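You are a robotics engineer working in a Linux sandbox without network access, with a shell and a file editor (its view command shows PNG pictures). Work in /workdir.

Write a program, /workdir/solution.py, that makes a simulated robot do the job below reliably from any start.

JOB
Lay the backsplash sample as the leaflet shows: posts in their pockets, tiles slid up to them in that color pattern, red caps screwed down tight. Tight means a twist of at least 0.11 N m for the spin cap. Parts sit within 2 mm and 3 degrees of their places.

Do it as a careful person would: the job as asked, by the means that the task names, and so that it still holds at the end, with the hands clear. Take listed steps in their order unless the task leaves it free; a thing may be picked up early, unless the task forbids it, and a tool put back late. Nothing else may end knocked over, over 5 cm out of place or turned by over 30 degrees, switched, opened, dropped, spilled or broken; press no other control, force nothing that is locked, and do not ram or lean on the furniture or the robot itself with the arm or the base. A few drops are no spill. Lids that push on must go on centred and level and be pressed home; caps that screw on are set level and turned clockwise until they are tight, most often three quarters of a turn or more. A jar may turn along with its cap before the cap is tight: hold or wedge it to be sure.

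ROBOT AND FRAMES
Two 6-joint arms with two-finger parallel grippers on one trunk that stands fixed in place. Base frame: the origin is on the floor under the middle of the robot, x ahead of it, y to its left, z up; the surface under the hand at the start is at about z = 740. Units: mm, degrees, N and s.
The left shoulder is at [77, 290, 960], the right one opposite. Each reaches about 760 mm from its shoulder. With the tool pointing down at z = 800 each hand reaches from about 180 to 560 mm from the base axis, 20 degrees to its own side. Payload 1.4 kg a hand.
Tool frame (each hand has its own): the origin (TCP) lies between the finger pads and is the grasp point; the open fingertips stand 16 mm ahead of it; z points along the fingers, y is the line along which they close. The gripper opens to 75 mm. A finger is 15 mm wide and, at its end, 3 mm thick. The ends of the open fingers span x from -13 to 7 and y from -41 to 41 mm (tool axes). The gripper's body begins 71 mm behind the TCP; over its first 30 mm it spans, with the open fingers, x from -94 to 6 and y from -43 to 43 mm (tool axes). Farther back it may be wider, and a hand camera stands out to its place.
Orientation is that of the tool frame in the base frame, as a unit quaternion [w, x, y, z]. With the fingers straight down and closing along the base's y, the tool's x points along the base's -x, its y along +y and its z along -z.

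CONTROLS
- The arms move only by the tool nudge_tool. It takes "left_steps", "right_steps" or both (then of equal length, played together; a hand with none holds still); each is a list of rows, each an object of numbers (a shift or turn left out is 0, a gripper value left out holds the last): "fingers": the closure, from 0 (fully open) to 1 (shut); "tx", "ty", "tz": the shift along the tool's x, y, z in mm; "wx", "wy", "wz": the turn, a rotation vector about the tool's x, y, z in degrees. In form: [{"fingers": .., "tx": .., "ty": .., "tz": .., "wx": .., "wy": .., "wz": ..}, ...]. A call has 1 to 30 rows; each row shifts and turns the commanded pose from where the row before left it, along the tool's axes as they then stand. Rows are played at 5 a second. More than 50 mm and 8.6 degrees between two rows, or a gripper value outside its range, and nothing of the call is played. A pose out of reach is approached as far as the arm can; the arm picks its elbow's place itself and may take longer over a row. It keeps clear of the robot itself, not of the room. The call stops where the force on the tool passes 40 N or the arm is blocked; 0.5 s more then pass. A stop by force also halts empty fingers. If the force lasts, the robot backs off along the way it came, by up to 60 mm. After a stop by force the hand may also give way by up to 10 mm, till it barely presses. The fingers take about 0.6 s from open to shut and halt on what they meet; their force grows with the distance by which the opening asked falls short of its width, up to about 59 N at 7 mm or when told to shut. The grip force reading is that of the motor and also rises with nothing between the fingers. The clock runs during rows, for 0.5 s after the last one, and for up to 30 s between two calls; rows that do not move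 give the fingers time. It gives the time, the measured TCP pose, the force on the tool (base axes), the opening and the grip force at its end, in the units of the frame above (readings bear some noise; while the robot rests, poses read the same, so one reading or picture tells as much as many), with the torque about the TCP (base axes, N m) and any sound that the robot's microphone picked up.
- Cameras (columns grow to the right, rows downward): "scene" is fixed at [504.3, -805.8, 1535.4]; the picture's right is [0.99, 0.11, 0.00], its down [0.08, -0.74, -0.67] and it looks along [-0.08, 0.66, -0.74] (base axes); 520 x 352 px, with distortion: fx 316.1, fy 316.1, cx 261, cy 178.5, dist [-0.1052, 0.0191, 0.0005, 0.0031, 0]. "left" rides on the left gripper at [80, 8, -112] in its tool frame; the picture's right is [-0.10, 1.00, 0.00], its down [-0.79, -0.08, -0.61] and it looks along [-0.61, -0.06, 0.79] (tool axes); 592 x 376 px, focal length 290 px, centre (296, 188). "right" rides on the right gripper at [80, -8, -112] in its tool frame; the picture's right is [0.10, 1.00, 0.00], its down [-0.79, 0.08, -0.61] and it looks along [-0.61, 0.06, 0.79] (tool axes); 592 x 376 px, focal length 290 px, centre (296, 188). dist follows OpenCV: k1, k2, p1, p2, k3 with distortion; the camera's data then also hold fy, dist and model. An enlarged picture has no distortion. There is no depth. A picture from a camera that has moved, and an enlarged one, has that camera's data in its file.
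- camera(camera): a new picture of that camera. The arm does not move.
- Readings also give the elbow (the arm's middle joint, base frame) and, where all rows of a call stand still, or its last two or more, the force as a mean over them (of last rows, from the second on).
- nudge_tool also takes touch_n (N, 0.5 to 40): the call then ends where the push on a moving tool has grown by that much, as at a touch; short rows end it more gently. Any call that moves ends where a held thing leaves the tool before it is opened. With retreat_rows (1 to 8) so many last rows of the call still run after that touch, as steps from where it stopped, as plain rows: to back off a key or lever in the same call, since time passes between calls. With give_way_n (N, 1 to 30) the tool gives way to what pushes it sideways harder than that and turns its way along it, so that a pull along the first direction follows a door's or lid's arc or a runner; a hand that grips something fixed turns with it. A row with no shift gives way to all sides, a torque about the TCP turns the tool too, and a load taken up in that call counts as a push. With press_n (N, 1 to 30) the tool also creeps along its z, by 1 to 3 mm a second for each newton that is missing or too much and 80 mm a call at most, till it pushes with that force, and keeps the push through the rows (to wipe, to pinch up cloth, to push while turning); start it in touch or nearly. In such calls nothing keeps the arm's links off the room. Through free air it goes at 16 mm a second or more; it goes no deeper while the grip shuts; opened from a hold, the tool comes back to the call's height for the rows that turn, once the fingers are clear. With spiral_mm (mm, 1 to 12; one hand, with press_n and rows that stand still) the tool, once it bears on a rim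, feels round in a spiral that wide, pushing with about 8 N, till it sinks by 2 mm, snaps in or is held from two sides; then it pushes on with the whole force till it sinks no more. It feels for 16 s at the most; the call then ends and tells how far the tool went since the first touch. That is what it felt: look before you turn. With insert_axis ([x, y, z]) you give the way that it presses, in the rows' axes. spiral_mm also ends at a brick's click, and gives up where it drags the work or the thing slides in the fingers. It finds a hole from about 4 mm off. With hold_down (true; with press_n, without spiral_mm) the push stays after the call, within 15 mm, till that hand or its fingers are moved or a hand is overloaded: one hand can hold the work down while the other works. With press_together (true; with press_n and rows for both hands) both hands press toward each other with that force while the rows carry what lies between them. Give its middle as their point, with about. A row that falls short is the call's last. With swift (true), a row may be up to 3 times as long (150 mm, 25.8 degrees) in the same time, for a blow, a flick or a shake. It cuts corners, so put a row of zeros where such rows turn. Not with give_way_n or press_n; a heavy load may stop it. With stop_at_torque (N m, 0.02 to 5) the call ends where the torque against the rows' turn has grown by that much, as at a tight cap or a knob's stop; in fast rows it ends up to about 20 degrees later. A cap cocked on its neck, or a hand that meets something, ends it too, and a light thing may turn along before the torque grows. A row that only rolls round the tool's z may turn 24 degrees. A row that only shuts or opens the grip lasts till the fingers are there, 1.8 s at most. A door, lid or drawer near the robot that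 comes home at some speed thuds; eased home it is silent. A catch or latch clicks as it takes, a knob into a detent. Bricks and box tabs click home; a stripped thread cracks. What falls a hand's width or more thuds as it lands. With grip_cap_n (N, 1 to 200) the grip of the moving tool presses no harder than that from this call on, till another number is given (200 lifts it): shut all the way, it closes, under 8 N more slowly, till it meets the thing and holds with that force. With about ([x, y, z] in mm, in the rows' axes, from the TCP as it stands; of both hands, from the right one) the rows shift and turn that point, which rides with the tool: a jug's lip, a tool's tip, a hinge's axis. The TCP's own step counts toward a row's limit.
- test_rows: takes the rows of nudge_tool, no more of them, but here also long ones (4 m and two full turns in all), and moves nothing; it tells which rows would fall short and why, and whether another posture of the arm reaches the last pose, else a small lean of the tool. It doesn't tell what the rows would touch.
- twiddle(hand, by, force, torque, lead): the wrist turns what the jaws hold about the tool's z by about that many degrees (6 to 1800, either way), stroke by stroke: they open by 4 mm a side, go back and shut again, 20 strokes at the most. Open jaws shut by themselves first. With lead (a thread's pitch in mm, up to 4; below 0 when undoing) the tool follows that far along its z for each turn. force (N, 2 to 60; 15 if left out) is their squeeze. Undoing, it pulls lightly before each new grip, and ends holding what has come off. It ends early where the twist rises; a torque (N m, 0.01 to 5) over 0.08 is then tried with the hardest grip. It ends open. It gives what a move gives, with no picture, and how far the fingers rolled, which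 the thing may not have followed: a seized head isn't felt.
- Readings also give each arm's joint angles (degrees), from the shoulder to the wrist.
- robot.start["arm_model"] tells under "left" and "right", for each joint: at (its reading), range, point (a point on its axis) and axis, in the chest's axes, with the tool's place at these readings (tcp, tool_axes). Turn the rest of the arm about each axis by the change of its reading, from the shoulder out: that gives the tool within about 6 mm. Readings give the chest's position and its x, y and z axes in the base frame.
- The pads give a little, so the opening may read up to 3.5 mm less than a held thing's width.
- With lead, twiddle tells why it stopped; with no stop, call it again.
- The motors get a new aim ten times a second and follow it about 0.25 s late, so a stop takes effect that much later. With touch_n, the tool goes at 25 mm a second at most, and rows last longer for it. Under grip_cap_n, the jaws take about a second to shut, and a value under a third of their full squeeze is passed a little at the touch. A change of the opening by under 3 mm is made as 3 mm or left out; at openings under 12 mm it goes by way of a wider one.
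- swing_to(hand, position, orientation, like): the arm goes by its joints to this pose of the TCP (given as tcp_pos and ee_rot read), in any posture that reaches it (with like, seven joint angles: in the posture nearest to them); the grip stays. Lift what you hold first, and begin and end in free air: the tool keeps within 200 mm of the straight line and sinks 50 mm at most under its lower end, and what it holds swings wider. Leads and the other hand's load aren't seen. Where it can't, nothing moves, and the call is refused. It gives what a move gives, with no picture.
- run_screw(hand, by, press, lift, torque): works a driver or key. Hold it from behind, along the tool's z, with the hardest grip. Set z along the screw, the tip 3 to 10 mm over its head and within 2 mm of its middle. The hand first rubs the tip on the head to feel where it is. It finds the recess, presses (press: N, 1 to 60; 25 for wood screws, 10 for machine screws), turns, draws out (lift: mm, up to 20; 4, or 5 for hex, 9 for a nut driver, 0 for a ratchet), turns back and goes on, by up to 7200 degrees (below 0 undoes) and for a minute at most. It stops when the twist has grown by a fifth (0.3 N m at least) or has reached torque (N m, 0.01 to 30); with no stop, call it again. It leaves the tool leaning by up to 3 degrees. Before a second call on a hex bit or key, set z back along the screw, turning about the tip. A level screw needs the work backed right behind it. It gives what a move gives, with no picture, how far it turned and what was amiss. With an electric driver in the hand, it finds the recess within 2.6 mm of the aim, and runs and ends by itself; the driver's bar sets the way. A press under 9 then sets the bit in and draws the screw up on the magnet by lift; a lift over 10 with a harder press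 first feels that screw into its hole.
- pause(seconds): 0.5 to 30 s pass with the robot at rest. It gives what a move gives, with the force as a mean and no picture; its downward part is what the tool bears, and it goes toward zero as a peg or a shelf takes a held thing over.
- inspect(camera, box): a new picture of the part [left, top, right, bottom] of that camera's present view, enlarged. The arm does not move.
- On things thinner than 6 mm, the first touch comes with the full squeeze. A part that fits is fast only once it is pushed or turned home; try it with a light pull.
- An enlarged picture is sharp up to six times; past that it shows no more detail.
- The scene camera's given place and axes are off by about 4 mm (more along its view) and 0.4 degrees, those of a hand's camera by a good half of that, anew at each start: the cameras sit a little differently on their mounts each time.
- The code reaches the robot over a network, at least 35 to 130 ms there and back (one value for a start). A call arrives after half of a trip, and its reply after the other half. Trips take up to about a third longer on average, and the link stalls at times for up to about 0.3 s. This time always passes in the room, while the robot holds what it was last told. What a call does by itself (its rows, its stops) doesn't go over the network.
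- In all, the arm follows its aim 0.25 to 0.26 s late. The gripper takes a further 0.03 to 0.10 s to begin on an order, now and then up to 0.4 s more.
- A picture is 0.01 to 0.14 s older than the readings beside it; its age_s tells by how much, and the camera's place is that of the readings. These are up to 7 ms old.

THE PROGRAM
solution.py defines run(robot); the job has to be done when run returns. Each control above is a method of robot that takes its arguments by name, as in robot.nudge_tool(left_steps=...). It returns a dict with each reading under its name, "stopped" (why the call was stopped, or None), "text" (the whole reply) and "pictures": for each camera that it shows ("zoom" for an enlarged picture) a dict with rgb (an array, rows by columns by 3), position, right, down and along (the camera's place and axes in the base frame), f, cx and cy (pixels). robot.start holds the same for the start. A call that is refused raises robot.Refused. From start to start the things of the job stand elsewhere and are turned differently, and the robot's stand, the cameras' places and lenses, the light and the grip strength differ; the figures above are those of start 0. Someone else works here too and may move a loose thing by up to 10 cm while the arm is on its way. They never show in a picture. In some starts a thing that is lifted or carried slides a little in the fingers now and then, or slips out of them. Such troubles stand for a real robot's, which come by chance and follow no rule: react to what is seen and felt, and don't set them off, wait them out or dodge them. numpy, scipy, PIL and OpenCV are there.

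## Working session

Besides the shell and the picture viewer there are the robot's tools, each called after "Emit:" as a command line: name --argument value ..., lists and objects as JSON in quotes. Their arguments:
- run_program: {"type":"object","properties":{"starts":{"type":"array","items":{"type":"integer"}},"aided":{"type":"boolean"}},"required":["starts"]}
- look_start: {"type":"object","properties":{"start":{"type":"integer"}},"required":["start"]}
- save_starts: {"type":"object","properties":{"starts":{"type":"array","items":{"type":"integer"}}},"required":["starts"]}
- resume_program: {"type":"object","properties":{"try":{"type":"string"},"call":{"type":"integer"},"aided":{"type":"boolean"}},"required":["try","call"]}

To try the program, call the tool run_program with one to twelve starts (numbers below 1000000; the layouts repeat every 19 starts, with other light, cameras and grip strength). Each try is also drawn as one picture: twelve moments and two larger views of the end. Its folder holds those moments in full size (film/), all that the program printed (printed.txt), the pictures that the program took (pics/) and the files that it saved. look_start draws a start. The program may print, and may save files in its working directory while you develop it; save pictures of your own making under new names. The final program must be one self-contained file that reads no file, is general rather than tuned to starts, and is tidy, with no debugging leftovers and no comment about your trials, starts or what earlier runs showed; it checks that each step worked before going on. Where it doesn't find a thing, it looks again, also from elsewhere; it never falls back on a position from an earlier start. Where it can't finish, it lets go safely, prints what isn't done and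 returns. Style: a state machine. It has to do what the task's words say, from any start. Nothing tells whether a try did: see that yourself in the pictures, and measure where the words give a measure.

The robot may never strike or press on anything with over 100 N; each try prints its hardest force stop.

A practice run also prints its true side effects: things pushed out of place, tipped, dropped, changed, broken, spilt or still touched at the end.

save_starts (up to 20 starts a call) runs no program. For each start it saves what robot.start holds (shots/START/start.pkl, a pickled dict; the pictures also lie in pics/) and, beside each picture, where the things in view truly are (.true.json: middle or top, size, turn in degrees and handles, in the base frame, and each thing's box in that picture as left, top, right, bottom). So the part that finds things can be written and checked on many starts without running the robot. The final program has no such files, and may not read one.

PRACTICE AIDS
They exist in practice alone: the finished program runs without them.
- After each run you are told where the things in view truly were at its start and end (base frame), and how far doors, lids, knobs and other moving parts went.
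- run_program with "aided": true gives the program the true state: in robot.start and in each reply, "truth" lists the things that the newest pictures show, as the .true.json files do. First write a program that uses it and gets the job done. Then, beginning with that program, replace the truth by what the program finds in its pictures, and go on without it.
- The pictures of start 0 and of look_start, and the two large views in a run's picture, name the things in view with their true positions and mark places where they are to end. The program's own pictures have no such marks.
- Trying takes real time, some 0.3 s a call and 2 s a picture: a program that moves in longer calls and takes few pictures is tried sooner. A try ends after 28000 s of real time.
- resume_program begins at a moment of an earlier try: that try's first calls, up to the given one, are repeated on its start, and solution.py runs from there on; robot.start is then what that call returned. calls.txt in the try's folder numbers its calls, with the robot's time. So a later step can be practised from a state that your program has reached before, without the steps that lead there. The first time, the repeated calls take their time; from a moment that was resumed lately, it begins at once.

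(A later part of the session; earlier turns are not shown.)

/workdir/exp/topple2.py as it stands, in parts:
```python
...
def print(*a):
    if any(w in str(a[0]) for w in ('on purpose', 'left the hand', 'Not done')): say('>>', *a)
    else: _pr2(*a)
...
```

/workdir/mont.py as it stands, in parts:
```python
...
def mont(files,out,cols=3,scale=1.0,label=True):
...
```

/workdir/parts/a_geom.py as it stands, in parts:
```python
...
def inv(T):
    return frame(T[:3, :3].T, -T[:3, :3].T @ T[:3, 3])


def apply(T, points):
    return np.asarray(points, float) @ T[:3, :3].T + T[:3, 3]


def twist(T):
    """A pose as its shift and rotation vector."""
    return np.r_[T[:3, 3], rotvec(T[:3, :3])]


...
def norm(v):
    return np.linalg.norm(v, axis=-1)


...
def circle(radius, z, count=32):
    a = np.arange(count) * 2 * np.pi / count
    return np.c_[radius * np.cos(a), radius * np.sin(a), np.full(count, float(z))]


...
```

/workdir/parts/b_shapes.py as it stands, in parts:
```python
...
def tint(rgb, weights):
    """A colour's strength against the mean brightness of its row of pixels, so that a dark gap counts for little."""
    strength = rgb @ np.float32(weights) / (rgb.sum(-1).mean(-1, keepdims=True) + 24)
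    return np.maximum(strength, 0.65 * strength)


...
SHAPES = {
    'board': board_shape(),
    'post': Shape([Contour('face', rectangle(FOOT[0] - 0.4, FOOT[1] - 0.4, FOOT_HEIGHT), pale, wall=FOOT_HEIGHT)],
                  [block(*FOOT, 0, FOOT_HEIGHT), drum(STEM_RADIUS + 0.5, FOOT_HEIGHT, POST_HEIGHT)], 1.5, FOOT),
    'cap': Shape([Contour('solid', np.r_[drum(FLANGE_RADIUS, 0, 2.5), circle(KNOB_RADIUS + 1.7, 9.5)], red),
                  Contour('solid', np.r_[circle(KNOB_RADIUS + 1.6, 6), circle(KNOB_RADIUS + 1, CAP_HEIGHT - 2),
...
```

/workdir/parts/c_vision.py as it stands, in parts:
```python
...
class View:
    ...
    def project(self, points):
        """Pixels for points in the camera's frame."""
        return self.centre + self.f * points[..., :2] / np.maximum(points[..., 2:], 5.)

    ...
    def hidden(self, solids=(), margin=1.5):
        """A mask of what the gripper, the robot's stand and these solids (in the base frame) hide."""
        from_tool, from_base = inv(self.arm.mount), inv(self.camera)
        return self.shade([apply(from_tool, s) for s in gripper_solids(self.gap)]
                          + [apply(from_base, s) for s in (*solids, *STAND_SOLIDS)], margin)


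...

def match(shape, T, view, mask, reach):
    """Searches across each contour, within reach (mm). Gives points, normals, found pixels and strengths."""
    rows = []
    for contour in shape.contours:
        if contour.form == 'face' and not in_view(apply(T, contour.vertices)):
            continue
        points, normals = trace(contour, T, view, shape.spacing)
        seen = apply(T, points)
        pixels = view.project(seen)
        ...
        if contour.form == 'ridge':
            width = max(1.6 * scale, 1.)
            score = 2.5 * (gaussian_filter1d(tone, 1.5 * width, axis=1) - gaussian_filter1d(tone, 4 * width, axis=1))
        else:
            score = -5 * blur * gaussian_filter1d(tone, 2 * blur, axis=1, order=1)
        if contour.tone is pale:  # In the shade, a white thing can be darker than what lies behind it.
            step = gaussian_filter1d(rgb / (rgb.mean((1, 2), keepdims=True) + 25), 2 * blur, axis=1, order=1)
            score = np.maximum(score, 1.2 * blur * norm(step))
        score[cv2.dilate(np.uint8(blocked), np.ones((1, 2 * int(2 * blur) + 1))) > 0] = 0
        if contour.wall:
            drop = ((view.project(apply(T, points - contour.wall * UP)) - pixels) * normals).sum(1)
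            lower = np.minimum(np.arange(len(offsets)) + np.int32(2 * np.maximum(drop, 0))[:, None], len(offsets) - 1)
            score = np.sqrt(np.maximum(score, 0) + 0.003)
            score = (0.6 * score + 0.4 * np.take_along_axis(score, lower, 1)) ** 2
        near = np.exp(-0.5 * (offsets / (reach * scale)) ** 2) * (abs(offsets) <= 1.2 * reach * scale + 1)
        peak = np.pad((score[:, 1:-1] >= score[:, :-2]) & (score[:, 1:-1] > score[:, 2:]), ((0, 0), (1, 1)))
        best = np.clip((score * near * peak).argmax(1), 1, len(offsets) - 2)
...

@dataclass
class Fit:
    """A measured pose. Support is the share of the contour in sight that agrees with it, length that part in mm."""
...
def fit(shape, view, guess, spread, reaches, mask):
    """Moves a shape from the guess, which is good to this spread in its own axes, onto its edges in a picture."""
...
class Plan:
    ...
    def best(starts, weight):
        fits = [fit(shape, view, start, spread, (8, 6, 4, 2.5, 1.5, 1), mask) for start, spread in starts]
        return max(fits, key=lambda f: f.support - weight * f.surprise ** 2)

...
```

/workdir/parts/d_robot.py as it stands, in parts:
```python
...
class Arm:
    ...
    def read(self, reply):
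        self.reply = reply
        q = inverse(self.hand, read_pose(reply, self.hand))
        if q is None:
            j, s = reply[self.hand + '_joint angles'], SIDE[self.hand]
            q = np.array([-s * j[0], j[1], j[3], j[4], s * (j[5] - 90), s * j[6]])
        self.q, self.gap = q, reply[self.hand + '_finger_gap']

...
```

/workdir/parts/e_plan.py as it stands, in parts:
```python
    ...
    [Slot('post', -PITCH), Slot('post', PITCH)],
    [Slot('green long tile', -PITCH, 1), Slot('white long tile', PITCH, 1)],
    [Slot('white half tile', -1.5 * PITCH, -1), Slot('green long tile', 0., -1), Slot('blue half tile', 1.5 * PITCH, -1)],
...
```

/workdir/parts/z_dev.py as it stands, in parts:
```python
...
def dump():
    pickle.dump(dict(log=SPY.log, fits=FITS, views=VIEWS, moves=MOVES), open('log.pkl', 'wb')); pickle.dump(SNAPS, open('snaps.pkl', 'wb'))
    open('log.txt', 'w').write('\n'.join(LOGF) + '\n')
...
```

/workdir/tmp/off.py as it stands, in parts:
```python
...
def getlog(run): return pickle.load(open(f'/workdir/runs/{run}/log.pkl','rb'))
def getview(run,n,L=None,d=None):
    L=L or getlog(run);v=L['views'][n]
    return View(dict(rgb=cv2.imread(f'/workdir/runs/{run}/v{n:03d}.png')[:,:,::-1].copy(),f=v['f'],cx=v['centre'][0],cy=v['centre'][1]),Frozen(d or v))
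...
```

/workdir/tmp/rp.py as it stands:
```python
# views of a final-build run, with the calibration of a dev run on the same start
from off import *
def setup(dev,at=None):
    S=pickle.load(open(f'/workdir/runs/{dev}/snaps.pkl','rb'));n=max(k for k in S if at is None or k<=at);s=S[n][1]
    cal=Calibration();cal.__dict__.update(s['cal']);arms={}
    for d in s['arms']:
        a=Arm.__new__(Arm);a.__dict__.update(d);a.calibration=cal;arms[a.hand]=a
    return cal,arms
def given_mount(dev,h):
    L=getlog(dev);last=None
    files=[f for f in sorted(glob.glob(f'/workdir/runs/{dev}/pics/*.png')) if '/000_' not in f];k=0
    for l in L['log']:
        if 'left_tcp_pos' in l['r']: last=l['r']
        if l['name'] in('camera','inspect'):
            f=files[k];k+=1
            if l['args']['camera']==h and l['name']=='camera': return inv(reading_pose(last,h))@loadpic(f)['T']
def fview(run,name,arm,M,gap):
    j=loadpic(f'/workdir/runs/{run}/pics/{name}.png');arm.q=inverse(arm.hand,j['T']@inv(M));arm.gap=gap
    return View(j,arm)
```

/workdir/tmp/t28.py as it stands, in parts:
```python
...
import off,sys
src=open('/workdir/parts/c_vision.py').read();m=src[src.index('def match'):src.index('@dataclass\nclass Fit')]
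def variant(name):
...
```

View /workdir/tmp/m.png

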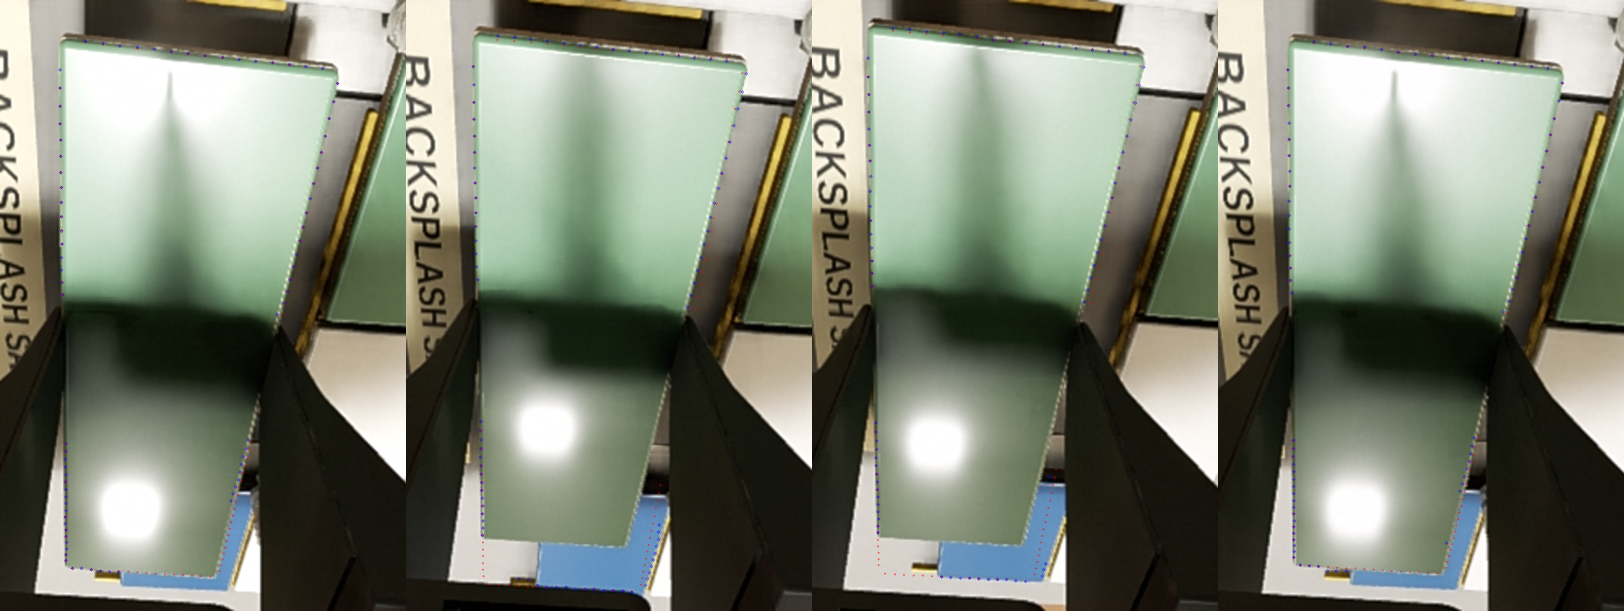

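```bash
cd /workdir/tmp && cat > t101.py <<'E'
from rp import *
from multiprocessing import Pool
import inspect as _i
def g0(rgb): return tint(rgb, (-5, 5, 0))
def g1(rgb): return np.minimum(tint(rgb, (-5, 5, 0)), tint(rgb, (0.3, 5.3, -4.7)))
src=open('/workdir/parts/c_vision.py').read();src=src[src.index('def match('):src.index('@dataclass\nclass Fit')]
src=src.replace("        score[cv2.dilate","""        if W[0] and contour.tone is not pale:
            step = gaussian_filter1d(rgb / (rgb.mean((1, 2), keepdims=True) + 25), 2 * blur, axis=1, order=1)
            score = np.maximum(score, np.minimum(1.2 * blur * norm(step), W[0]))
        score[cv2.dilate""")
W=[0];exec(src)
VAR=[(g0,0),(g1,0),(g1,0.05)]
def work(run):
    out=[];L=getlog(run);best={}
    for f in L['fits']:
        if f['kind']=='green long tile' and f['views'][0]['f']>300 and f['reaches']==(4,2.5,1.5,1):
            n=f['views'][0]['n']
            if n not in best or f['res']['support']>best[n]['res']['support']: best[n]=f
    for n,f in best.items():
        if f['res']['support']<0.4: continue
        v=getview(run,n,L,f['views'][0]);sh=SHAPES[f['kind']];row=[];P=[]
        for g,w in VAR:
            sh.contours[0].tone=g;W[0]=w
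            r=max((fit(sh,v,f['guess'],f['spread'],re,v.hidden()) for re in ((2.5,1.5,1),(8,6,4,2.5,1.5,1))),key=lambda r:r.merit);P.append(r.pose)
            row+=[r.support,*twist(inv(P[0])@r.pose)]
        out.append((run,n,f['spread'][3]==0.6,row))
    return out
runs=[os.path.basename(os.path.dirname(f)) for f in sorted(glob.glob('../runs/03[469]*/log.pkl')+glob.glob('../runs/042*/log.pkl'))]
with Pool(2) as p: R=sum(p.map(work,runs),[])
pickle.dump(R,open('t101.pkl','wb'))
for hand in (0,1):
    A=np.array([r[3] for r in R if r[2]==hand]).reshape(-1,len(VAR),7);print('in hand',hand,len(A))
    for k in range(len(VAR)): print('  support',np.percentile(A[:,k,0],[0,1,5,25,50]),'mean d',A[:,k,1:].mean(0),'p95',np.percentile(abs(A[:,k,1:]),95,axis=0))
for r in R:
    a=np.array(r[3]).reshape(-1,7)
    if a[:,0].min()<0.75 or abs(a[:,1:3]).max()>0.8: print(r[0],r[1],r[2],a[:,0],a[1,1:],a[2,1:])
E
time python3 t101.py
```

```text
in hand 0 282
  support [0.8  0.82 0.85 0.92 0.97] mean d [0. 0. 0. 0. 0. 0.] p95 [0. 0. 0. 0. 0. 0.]
  support [0.8  0.82 0.85 0.92 0.97] mean d [ 0.02 -0.    0.01  0.   -0.01  0.  ] p95 [0.04 0.03 0.08 0.09 0.04 0.01]
  support [0.8  0.82 0.85 0.92 0.97] mean d [ 0.02 -0.    0.01  0.   -0.01  0.  ] p95 [0.04 0.03 0.08 0.09 0.04 0.01]
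in hand 1 188
  support [0.59 0.6  0.71 0.87 0.97] mean d [0. 0. 0. 0. 0. 0.] p95 [0. 0. 0. 0. 0. 0.]
  support [0.7  0.81 0.86 0.93 0.98] mean d [-0.1  -0.   -0.26  0.05  0.26 -0.  ] p95 [1.26 0.34 2.09 0.28 2.14 0.37]
  support [0.7  0.81 0.86 0.93 0.98] mean d [-0.1  -0.   -0.26  0.05  0.26 -0.  ] p95 [1.26 0.34 2.09 0.28 2.14 0.37]
034_start176 370 False [0.98 0.85 0.85] [ 5.77 -0.01 -0.03 -0.05  0.07 -0.02] [ 5.77 -0.01 -0.03 -0.05  0.07 -0.02]
034_start179 352 True [0.86 0.94 0.94] [-2.88  0.17  0.73  0.21 -0.59  0.17] [-2.88  0.17  0.73  0.21 -0.59  0.17]
034_start184 344 True [0.88 0.89 0.89] [-1.69 -0.03  0.33 -0.07 -0.35 -0.01] [-1.69 -0.03  0.33 -0.07 -0.35 -0.01]
034_start189 346 True [0.74 0.92 0.92] [-0.85  0.26 -4.31  0.26  4.71  0.28] [-0.85  0.26 -4.31  0.26  4.71  0.28]
034_start189 352 True [0.64 0.87 0.87] [-1.29  1.73 -5.77  0.18  6.09  1.78] [-1.29  1.73 -5.77  0.18  6.09  1.78]
034_start189 357 True [0.64 0.85 0.85] [-1.21  1.91 -5.75  0.21  5.91  1.98] [-1.21  1.91 -5.75  0.21  5.91  1.98]
036_start195 261 True [0.73 0.95 0.95] [ 0.04  0.05  0.2   0.25 -0.24  0.04] [ 0.04  0.05  0.2   0.25 -0.24  0.04]
039_start210 323 True [0.87 0.74 0.74] [ 0.75  0.4  -0.13  0.06  0.24  0.46] [ 0.75  0.4  -0.13  0.06  0.24  0.46]
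042_start16 295 True [0.96 1.   1.  ] [-1.54  0.07  0.51  0.3  -1.39  0.17] [-1.54  0.07  0.51  0.3  -1.39  0.17]
042_start18 362 True [0.75 0.93 0.93] [ 0.07  0.02  0.29  0.24 -0.35  0.  ] [ 0.07  0.02  0.29  0.24 -0.35  0.  ]
042_start5 138 True [0.7 0.7 0.7] [0. 0. 0. 0. 0. 0.] [0. 0. 0. 0. 0. 0.]
042_start5 321 True [0.73 0.91 0.91] [-0.37 -0.33 -1.98  0.27  1.99 -0.37] [-0.37 -0.33 -1.98  0.27  1.99 -0.37]
042_start5 325 True [0.6  0.85 0.85] [-1.75 -1.08 -7.14  0.18  7.44 -1.15] [-1.75 -1.08 -7.14  0.18  7.44 -1.15]
042_start5 330 True [0.59 0.9  0.9 ] [-1.7  -1.11 -7.2   0.11  7.21 -1.14] [-1.7  -1.11 -7.2   0.11  7.21 -1.14]
042_start5 335 True [0.61 0.86 0.86] [-1.67 -1.06 -7.2   0.11  7.24 -1.09] [-1.67 -1.06 -7.2   0.11  7.24 -1.09]
042_start5 358 True [0.61 0.9  0.9 ] [-1.32 -0.86 -5.76  0.23  5.81 -0.9 ] [-1.32 -0.86 -5.76  0.23  5.81 -0.9 ]
042_start5 363 True [0.6  0.88 0.88] [-1.36 -0.86 -5.79  0.24  5.88 -0.9 ] [-1.36 -0.86 -5.79  0.24  5.88 -0.9 ]
042_start5 368 True [0.63 0.88 0.88] [-1.34 -0.86 -5.73  0.2   5.89 -0.91] [-1.34 -0.86 -5.73  0.2   5.89 -0.91]
042_start5 390 True [0.71 0.89 0.89] [-0.42 -0.34 -2.15  0.02  2.22 -0.36] [-0.42 -0.34 -2.15  0.02  2.22 -0.36]
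real	0m15.933s
user	0m26.995s
sys	0m0.336s
```

```bash
cd /workdir/tmp && cat > t102.py <<'E'
from rp import *
def g0(rgb): return tint(rgb, (-5, 5, 0))
def g1(rgb): return np.minimum(tint(rgb, (-5, 5, 0)), tint(rgb, (0.3, 5.3, -4.7)))
out=[]
for run,n in (('034_start176',370),('039_start210',323),('042_start5',138)):
  L=getlog(run);f=max([f for f in L['fits'] if f['views'][0]['n']==n and f['reaches']==(4,2.5,1.5,1)],key=lambda f:f['res']['support']);v=getview(run,n,L,f['views'][0]);sh=SHAPES[f['kind']]
  for g in (g0,g1):
    sh.contours[0].tone=g
    r=max((fit(sh,v,f['guess'],f['spread'],re,v.hidden()) for re in ((2.5,1.5,1),(8,6,4,2.5,1.5,1))),key=lambda r:r.merit);T=inv(v.camera)@r.pose;print(n,r.support,twist(inv(f['guess'])@r.pose))
    im=cv2.resize(np.uint8(v.rgb[:,:,::-1]),None,fx=1.4,fy=1.4,interpolation=cv2.INTER_CUBIC)
    for m in match(sh,T,v,v.hidden(),1.5):
        p=v.project(apply(T,m[:3]));cv2.circle(im,tuple(np.int32(p*1.4).tolist()),1,(0,0,255))
        if m[7]>0: cv2.circle(im,tuple(np.int32(m[5:7]*1.4).tolist()),2,(255,0,0))
    out.append(im)
mont(out,'m.png',2,.9)
E
python3 t102.py
```

```text
370 0.9846153846153847 [-6.08  0.34 -0.6  -0.11  0.06  0.05]
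370 0.8538461538461538 [-0.3   0.34 -0.63 -0.16  0.13  0.03]
323 0.8666666666666667 [-0.02  0.05  0.03  0.03 -0.06  0.06]
323 0.7407407407407407 [ 0.73  0.44 -0.1   0.09  0.18  0.52]
138 0.7019230769230769 [-0.35 -0.01 -0.08 -0.17  0.01 -0.28]
138 0.7019230769230769 [-0.35 -0.01 -0.08 -0.17  0.01 -0.28]
```

View /workdir/tmp/m.png

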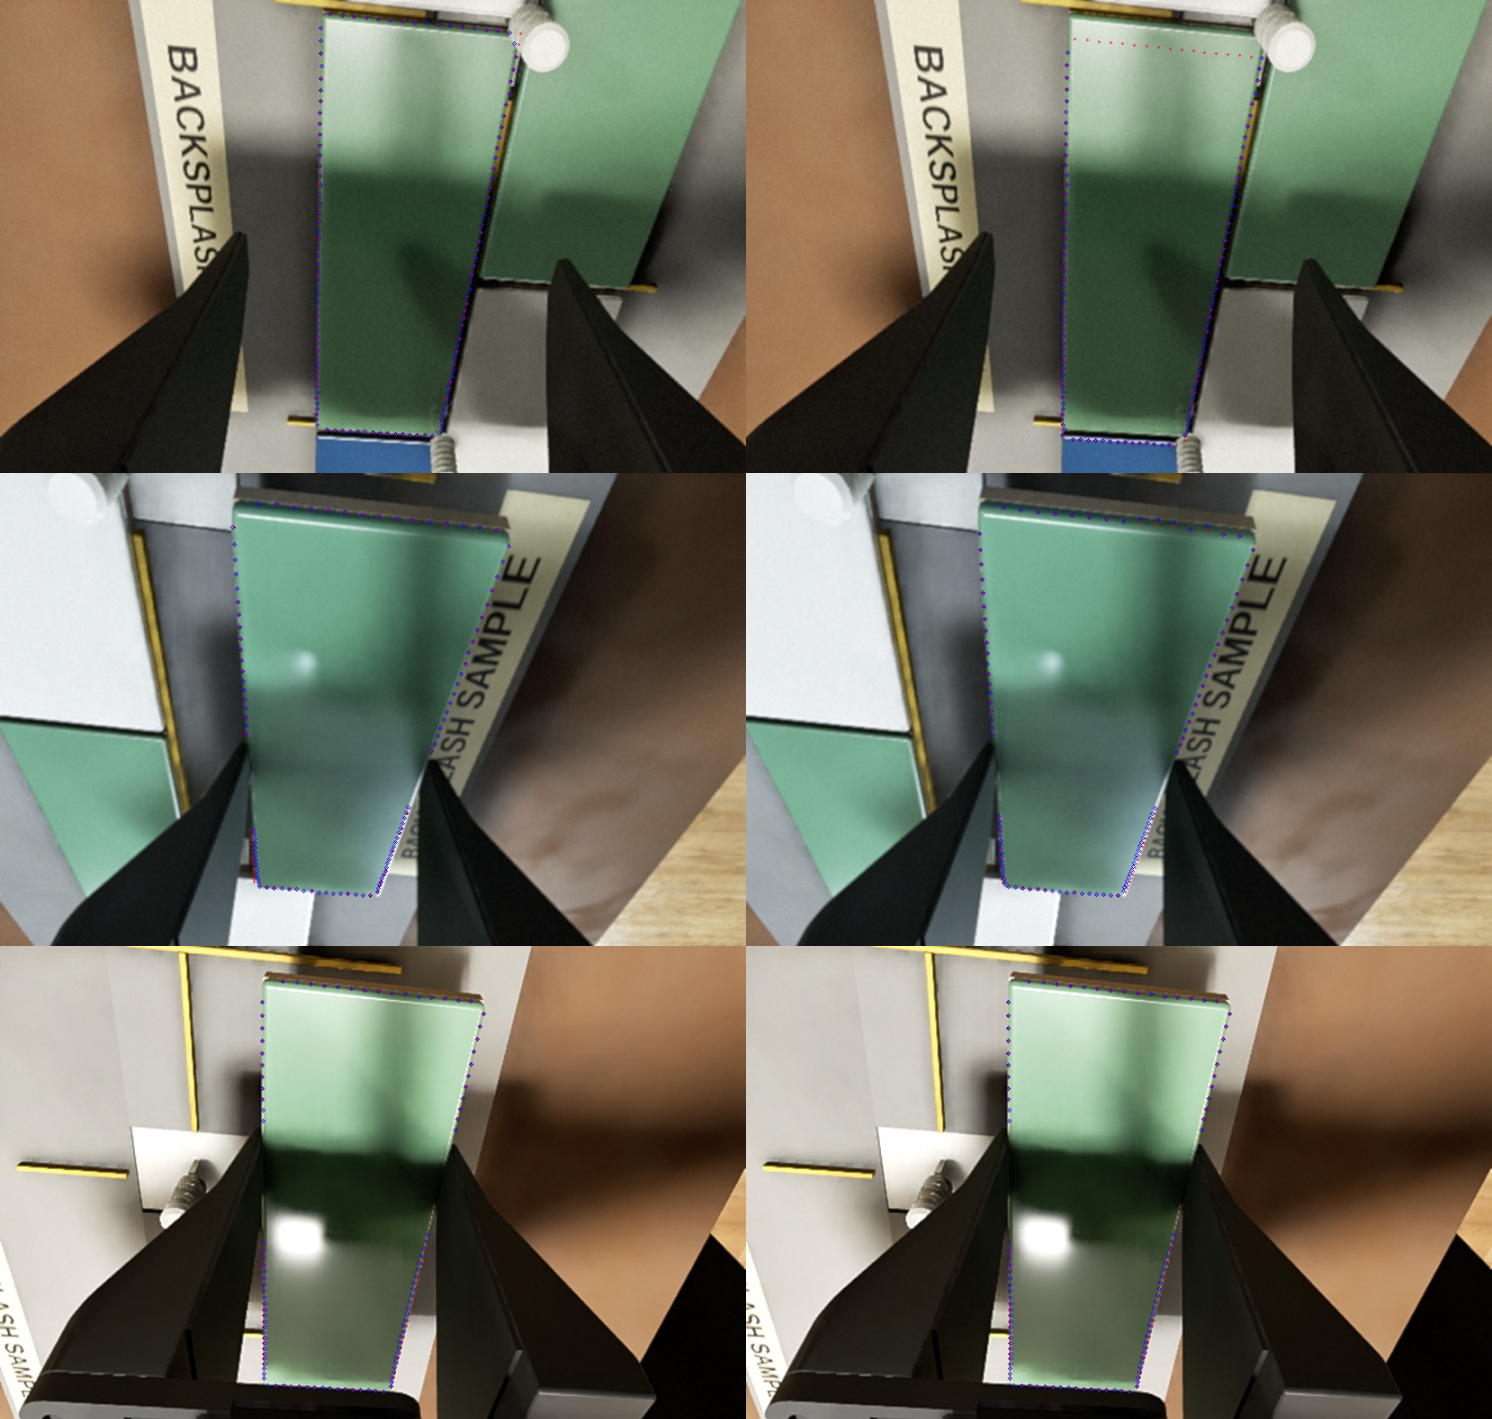

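```bash
cd /workdir; ls; ls parts exp tmp | head -200; cat build.sh; wc -l parts/*
```

```text
__pycache__
build.sh
exp
mont.py
parts
pics
runs
shots
solution.py
src
start0
tmp
exp:
board.py
body.py
drop.py
fine.py
fine2.py
hold.py
late.py
topple.py
topple2.py

parts:
a_geom.py
b_shapes.py
c_vision.py
d_robot.py
e_plan.py
f_job.py
z_dev.py

tmp:
ba.py
ba2.py
bench_new.pkl
bench_old.pkl
bench_raw.pkl
bench_wb.pkl
boardviews.pkl
body.pkl
body.py
body2.py
body3.py
body4.py
body5.py
corr.npy
drift.py
e1.py
e2.py
e3.py
e30.py
e31.py
e4.py
e5.py
ed.py
err.py
err2.py
ev.py
f1.py
f2.py
f3.py
f4.py
f5.py
f6.py
f7.py
final_033.py
final_035.py
fing.py
fing2.py
inhand.pkl
k0.py
lagv.py
lagw.py
lay.py
leaf.png
m.png
m1.png
m2.png
meas.pkl
mv.py
o1.pkl
o1.txt
o2.txt
o8.pkl
off.py
ov.py
parts_017
parts_022
parts_023
parts_024
parts_025
parts_026
parts_027
parts_030
parts_033
parts_034
parts_036
pv.py
reach.py
rp.py
scenes0.png
scenes1.png
solution_keep.py
t1.py
t10.py
t100.py
t101.pkl
t101.py
t102.py
t11.py
t12.py
t2.py
t20.py
t21.py
t22.py
t23.py
t24.py
t25.py
t26.py
t27.py
t28.py
t29.py
t3.py
t30.py
t31.py
t32.py
t33.py
t34.py
t35.py
t36.py
t37.py
t38.py
t39.py
t4.py
t40.py
t41.py
t42.py
t43.py
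t44.py
t45.py
t46.py
t47.py
t48.py
t49.py
t5.py
t50.py
t51.py
t6.py
t60.pkl
t60.py
t61.py
t62.pkl
t62.py
t63.py
t64.py
t65.py
t66.py
t67.py
t68.py
t69.py
t7.py
t8.py
t80.py
t81.py
t82.py
t83.py
t84.py
t85.py
t86.py
t87.py
t88.py
t89.py
t9.py
t90.py
t91.py
t92.pkl
t92.py
t93.py
t94.py
t95.py
t96.py
t97.py
t98.py
t99.py
top.png
#!/bin/bash
# ./build.sh [final]
cd /workdir; cat parts/a_geom.py parts/b_shapes.py parts/c_vision.py parts/d_robot.py parts/e_plan.py parts/f_job.py > solution.py
if [ "$1" != final ]; then cat parts/z_dev.py "$@" >> solution.py; fi
python3 -m py_compile solution.py
  178 parts/a_geom.py
  122 parts/b_shapes.py
  331 parts/c_vision.py
  292 parts/d_robot.py
  410 parts/e_plan.py
  632 parts/f_job.py
  139 parts/z_dev.py
 2104 total
```

```bash
cd /workdir; cat tmp/t101.py; cat parts/b_shapes.py
```

```text
from rp import *
from multiprocessing import Pool
import inspect as _i
def g0(rgb): return tint(rgb, (-5, 5, 0))
def g1(rgb): return np.minimum(tint(rgb, (-5, 5, 0)), tint(rgb, (0.3, 5.3, -4.7)))
src=open('/workdir/parts/c_vision.py').read();src=src[src.index('def match('):src.index('@dataclass\nclass Fit')]
src=src.replace("        score[cv2.dilate","""        if W[0] and contour.tone is not pale:
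            step = gaussian_filter1d(rgb / (rgb.mean((1, 2), keepdims=True) + 25), 2 * blur, axis=1, order=1)
            score = np.maximum(score, np.minimum(1.2 * blur * norm(step), W[0]))
        score[cv2.dilate""")
W=[0];exec(src)
VAR=[(g0,0),(g1,0),(g1,0.05)]
def work(run):
    out=[];L=getlog(run);best={}
    for f in L['fits']:
        if f['kind']=='green long tile' and f['views'][0]['f']>300 and f['reaches']==(4,2.5,1.5,1):
            n=f['views'][0]['n']
            if n not in best or f['res']['support']>best[n]['res']['support']: best[n]=f
    for n,f in best.items():
        if f['res']['support']<0.4: continue
        v=getview(run,n,L,f['views'][0]);sh=SHAPES[f['kind']];row=[];P=[]
        for g,w in VAR:
            sh.contours[0].tone=g;W[0]=w
            r=max((fit(sh,v,f['guess'],f['spread'],re,v.hidden()) for re in ((2.5,1.5,1),(8,6,4,2.5,1.5,1))),key=lambda r:r.merit);P.append(r.pose)
            row+=[r.support,*twist(inv(P[0])@r.pose)]
        out.append((run,n,f['spread'][3]==0.6,row))
    return out
runs=[os.path.basename(os.path.dirname(f)) for f in sorted(glob.glob('../runs/03[469]*/log.pkl')+glob.glob('../runs/042*/log.pkl'))]
with Pool(2) as p: R=sum(p.map(work,runs),[])
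pickle.dump(R,open('t101.pkl','wb'))
for hand in (0,1):
    A=np.array([r[3] for r in R if r[2]==hand]).reshape(-1,len(VAR),7);print('in hand',hand,len(A))
    for k in range(len(VAR)): print('  support',np.percentile(A[:,k,0],[0,1,5,25,50]),'mean d',A[:,k,1:].mean(0),'p95',np.percentile(abs(A[:,k,1:]),95,axis=0))
for r in R:
    a=np.array(r[3]).reshape(-1,7)
    if a[:,0].min()<0.75 or abs(a[:,1:3]).max()>0.8: print(r[0],r[1],r[2],a[:,0],a[1,1:],a[2,1:])

# ---------------------------------------------------------------- what the things look like

TABLE, BOARD_TOP = 740., 754.
BOARD_SIZE, BOARD_GREY = (370., 200.), (1.01, 1., 0.96)
PITCH = 76.4
TILE_WIDTH, TILE_HEIGHT, GLAZE = 50., 8., 1.2
POCKET, POCKET_DEPTH = (35.4, 45.4), 3.5
FOOT, FOOT_HEIGHT, STEM_RADIUS, POST_HEIGHT = (34., 44.), 3., 4.5, 35.5
FLANGE_RADIUS, KNOB_RADIUS, BORE_RADIUS, CAP_HEIGHT = 19., 12.6, 5., 29.
ON_SIDE = 104.
STAND_FRONT, STAND_TOP = 163., 855.
STAND_SOLIDS = [block(100, 30, STAND_TOP - 5, STAND_TOP) + (STAND_FRONT - 50, y, 0) for y in range(-420, 421, 30)]


def share(rgb, weights):
    return rgb @ np.float32(weights) / (rgb.sum(-1) + 24)


def red(rgb):
    return 2.5 * np.clip(share(rgb, (1, -2, 1)), 0.05, 0.33)


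def tint(rgb, weights):
    """A colour's strength against the mean brightness of its row of pixels, so that a dark gap counts for little."""
    strength = rgb @ np.float32(weights) / (rgb.sum(-1).mean(-1, keepdims=True) + 24)
    return np.maximum(strength, 0.65 * strength)


def green(rgb):
    return tint(rgb, (-5, 5, 0))


def blue(rgb):
    return tint(rgb, (-2, 0, 2))


def yellow(rgb):
    return 3 * np.minimum(share(rgb, (1, 0, -1)), share(rgb, (0, 1.25, -1.25)))


def pale(rgb):
    return rgb[..., 2] / (rgb[..., 2].mean(-1, keepdims=True) + 25)


def dark(rgb):
    return -np.log(rgb.mean(-1) + 25)


def hollow(rgb):
    return -rgb[..., 0] / (rgb[..., 0].mean(-1, keepdims=True) + 25)


@dataclass
class Contour:
    """A line to look for: the tone is higher inside a face or a solid, left of an edge, or along a ridge."""
    form: str
    vertices: np.ndarray
    tone: object
    wall: float = 0.


@dataclass
class Shape:
    """A thing's contours and convex solids, in a frame on the middle of its underside (the board's: its top)."""
    contours: list
    solids: list
    spacing: float
    size: tuple


def tile_shape(length, tone):
    """The glaze reaches a little down the sides, where only a coloured one stands out from the shade."""
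    glaze = block(length - 0.5, TILE_WIDTH - 0.5, TILE_HEIGHT - (0.4 if tone is pale else GLAZE), TILE_HEIGHT - 0.3)
    return Shape([Contour('solid', glaze, tone)], [block(length, TILE_WIDTH, 0, TILE_HEIGHT)], 3., (length, TILE_WIDTH))


def rib(a, b):
    return Contour('ridge', np.array([[*a, 2.], [*b, 2.]]), yellow)


def board_shape():
    contours = [rib((-54, 0), (54, 0)), rib((0, 5), (0, 60)), Contour('face', rectangle(*BOARD_SIZE, 0), pale)]
    for s in (-1, 1):
        contours += [rib((s * 2 * PITCH, -60), (s * 2 * PITCH, -5)), rib((s * 2 * PITCH, 5), (s * 2 * PITCH, 60)),
                     rib((s * PITCH, -28), (s * PITCH, -60)), rib((s * 99, 0), (s * 147, 0)),
                     Contour('face', rectangle(*POCKET, 0, x=s * PITCH), dark)]
    return Shape(contours, [], 4., BOARD_SIZE)


SHAPES = {
    'board': board_shape(),
    'post': Shape([Contour('face', rectangle(FOOT[0] - 0.4, FOOT[1] - 0.4, FOOT_HEIGHT), pale, wall=FOOT_HEIGHT)],
                  [block(*FOOT, 0, FOOT_HEIGHT), drum(STEM_RADIUS + 0.5, FOOT_HEIGHT, POST_HEIGHT)], 1.5, FOOT),
    'cap': Shape([Contour('solid', np.r_[drum(FLANGE_RADIUS, 0, 2.5), circle(KNOB_RADIUS + 1.7, 9.5)], red),
                  Contour('solid', np.r_[circle(KNOB_RADIUS + 1.6, 6), circle(KNOB_RADIUS + 1, CAP_HEIGHT - 2),
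                                         circle(KNOB_RADIUS, CAP_HEIGHT)], red),
                  Contour('face', circle(BORE_RADIUS, CAP_HEIGHT), hollow),
                  Contour('face', circle(BORE_RADIUS - 0.8, 0)[::-1], hollow)],
                 [drum(FLANGE_RADIUS, 0, 3), drum(KNOB_RADIUS, 3, CAP_HEIGHT)], 1.5, (38., 38.)),
    'green long tile': tile_shape(150., green),
    'white long tile': tile_shape(150., pale),
    'white half tile': tile_shape(74., pale),
    'blue half tile': tile_shape(74., blue),
}


def finger_shape(gap):
    """The outline of the two fingers as the hand's camera sees it, in the tool frame."""
    line = np.array([(4.06, 26.2, -50), (4.84, 8.63, -10.6), (5.86, 2.36, 16), (4.91, 0, 16), (-6.74, 0, 14.3),
                     (-20.75, 0, -6), (-38.84, 0, -35)]) + (0, gap / 2, 0)
    return Shape([Contour('edge', line, dark), Contour('edge', line[::-1] * (1, -1, 1), dark)], [], 1., (0., 0.))


def gripper_solids(gap):
    """Convex pieces, in the tool frame, that together cover the gripper."""
    tip = [(6, 0, 16.2), (6, 2.5, 16.2), (-7, 0, 14.5), (-7, 3, 14.5)]
    knee = [(5, 0, -10.6), (5, 8.7, -10.6), (-24, 0, -10.6), (-24, 5, -10.6)]
    root = [(5, 0, -69), (4.2, 26.5, -50), (4.2, 26.5, -69), (-50, 0, -42), (-50, 10, -50), (-60, 0, -69), (-60, 20, -69)]
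    fingers = [(np.array(piece) + (0, gap / 2, 0)) * (1, s, 1) for s in (-1, 1) for piece in (tip + knee, knee + root)]
    return fingers + [block(100, 92, -100, -65) + (-44, 0, 0)]
```

```bash
cd /workdir/tmp; python3 - <<'E'
s=open('t101.py').read()
s=s.replace("VAR=[(g0,0),(g1,0),(g1,0.05)]","""def g2(rgb): return np.minimum(tint(rgb, (-5, 5, 0)), np.maximum(tint(rgb, (0.3, 5.3, -4.7)),0))
def g3(rgb): return np.minimum(tint(rgb, (-5, 5, 0)), np.maximum(tint(rgb, (0.5, 5.5, -4.5)),0))
VAR=[(g0,0),(g1,0),(g2,0),(g3,0)]""")
s=s.replace("print(r[0],r[1],r[2],a[:,0],a[1,1:],a[2,1:])","print(r[0],r[1],r[2],a[:,0],a[1,1:3],a[2,1:3],a[3,1:3])")
open('t103.py','w').write(s)
E
time python3 t103.py 2>&1 | tail -60
```

```text
in hand 0 282
  support [0.8  0.82 0.85 0.92 0.97] mean d [0. 0. 0. 0. 0. 0.] p95 [0. 0. 0. 0. 0. 0.]
  support [0.8  0.82 0.85 0.92 0.97] mean d [ 0.02 -0.    0.01  0.   -0.01  0.  ] p95 [0.04 0.03 0.08 0.09 0.04 0.01]
  support [0.8  0.82 0.85 0.92 0.97] mean d [ 0.   -0.    0.    0.   -0.01  0.  ] p95 [0.03 0.02 0.03 0.07 0.04 0.01]
  support [0.8  0.82 0.85 0.92 0.97] mean d [ 0.   -0.    0.    0.   -0.01  0.  ] p95 [0.02 0.02 0.04 0.05 0.02 0.01]
in hand 1 188
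  support [0.59 0.6  0.71 0.87 0.97] mean d [0. 0. 0. 0. 0. 0.] p95 [0. 0. 0. 0. 0. 0.]
  support [0.7  0.81 0.86 0.93 0.98] mean d [-0.1  -0.   -0.26  0.05  0.26 -0.  ] p95 [1.26 0.34 2.09 0.28 2.14 0.37]
  support [0.7  0.81 0.86 0.92 0.98] mean d [-0.09 -0.01 -0.27  0.05  0.27 -0.01] p95 [1.22 0.38 2.14 0.25 2.19 0.41]
  support [0.7  0.78 0.82 0.91 0.97] mean d [-0.06 -0.   -0.26  0.04  0.25 -0.  ] p95 [1.04 0.27 1.93 0.26 2.04 0.3 ]
034_start176 370 False [0.98 0.85 0.98 0.98] [ 5.77 -0.01] [ 0. -0.] [ 0. -0.]
034_start179 352 True [0.86 0.94 0.94 0.86] [-2.88  0.17] [-2.85  0.16] [-0.  0.]
034_start179 358 True [0.82 0.93 0.93 0.82] [-0.    0.09] [-0.    0.09] [ 2.76 -0.07]
034_start184 344 True [0.88 0.89 0.89 0.88] [-1.69 -0.03] [-1.69 -0.03] [-0.  0.]
034_start189 346 True [0.74 0.92 0.93 0.9 ] [-0.85  0.26] [-0.87  0.23] [-0.83  0.28]
034_start189 352 True [0.64 0.87 0.89 0.86] [-1.29  1.73] [-1.32  1.77] [-1.26  1.71]
034_start189 357 True [0.64 0.85 0.88 0.85] [-1.21  1.91] [-1.22  1.91] [-1.16  1.88]
036_start195 261 True [0.73 0.95 0.95 0.89] [0.04 0.05] [0.03 0.03] [0.05 0.1 ]
039_start210 323 True [0.87 0.74 0.74 0.87] [0.75 0.4 ] [0.75 0.4 ] [-0.05 -0.01]
042_start16 295 True [0.96 1.   1.   1.  ] [-1.54  0.07] [-1.22  0.06] [-1.47  0.07]
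042_start18 362 True [0.75 0.93 0.94 0.87] [0.07 0.02] [ 0.06 -0.  ] [0.1  0.11]
042_start5 138 True [0.7 0.7 0.7 0.7] [0. 0.] [0. 0.] [0. 0.]
042_start5 321 True [0.73 0.91 0.92 0.9 ] [-0.37 -0.33] [-0.38 -0.38] [-0.34 -0.26]
042_start5 325 True [0.6  0.85 0.86 0.79] [-1.75 -1.08] [-1.76 -1.1 ] [-1.74 -1.05]
042_start5 330 True [0.59 0.9  0.89 0.83] [-1.7  -1.11] [-1.73 -1.14] [-1.64 -1.05]
042_start5 335 True [0.61 0.86 0.87 0.82] [-1.67 -1.06] [-1.69 -1.1 ] [-1.61 -1.02]
042_start5 358 True [0.61 0.9  0.91 0.84] [-1.32 -0.86] [-1.33 -0.88] [-1.27 -0.81]
042_start5 363 True [0.6  0.88 0.88 0.83] [-1.36 -0.86] [-1.37 -0.88] [-1.31 -0.81]
042_start5 368 True [0.63 0.88 0.88 0.83] [-1.34 -0.86] [-1.36 -0.87] [-1.3  -0.81]
042_start5 390 True [0.71 0.89 0.91 0.89] [-0.42 -0.34] [-0.43 -0.37] [-0.4  -0.28]
real	0m20.845s
user	0m36.195s
sys	0m0.222s
```

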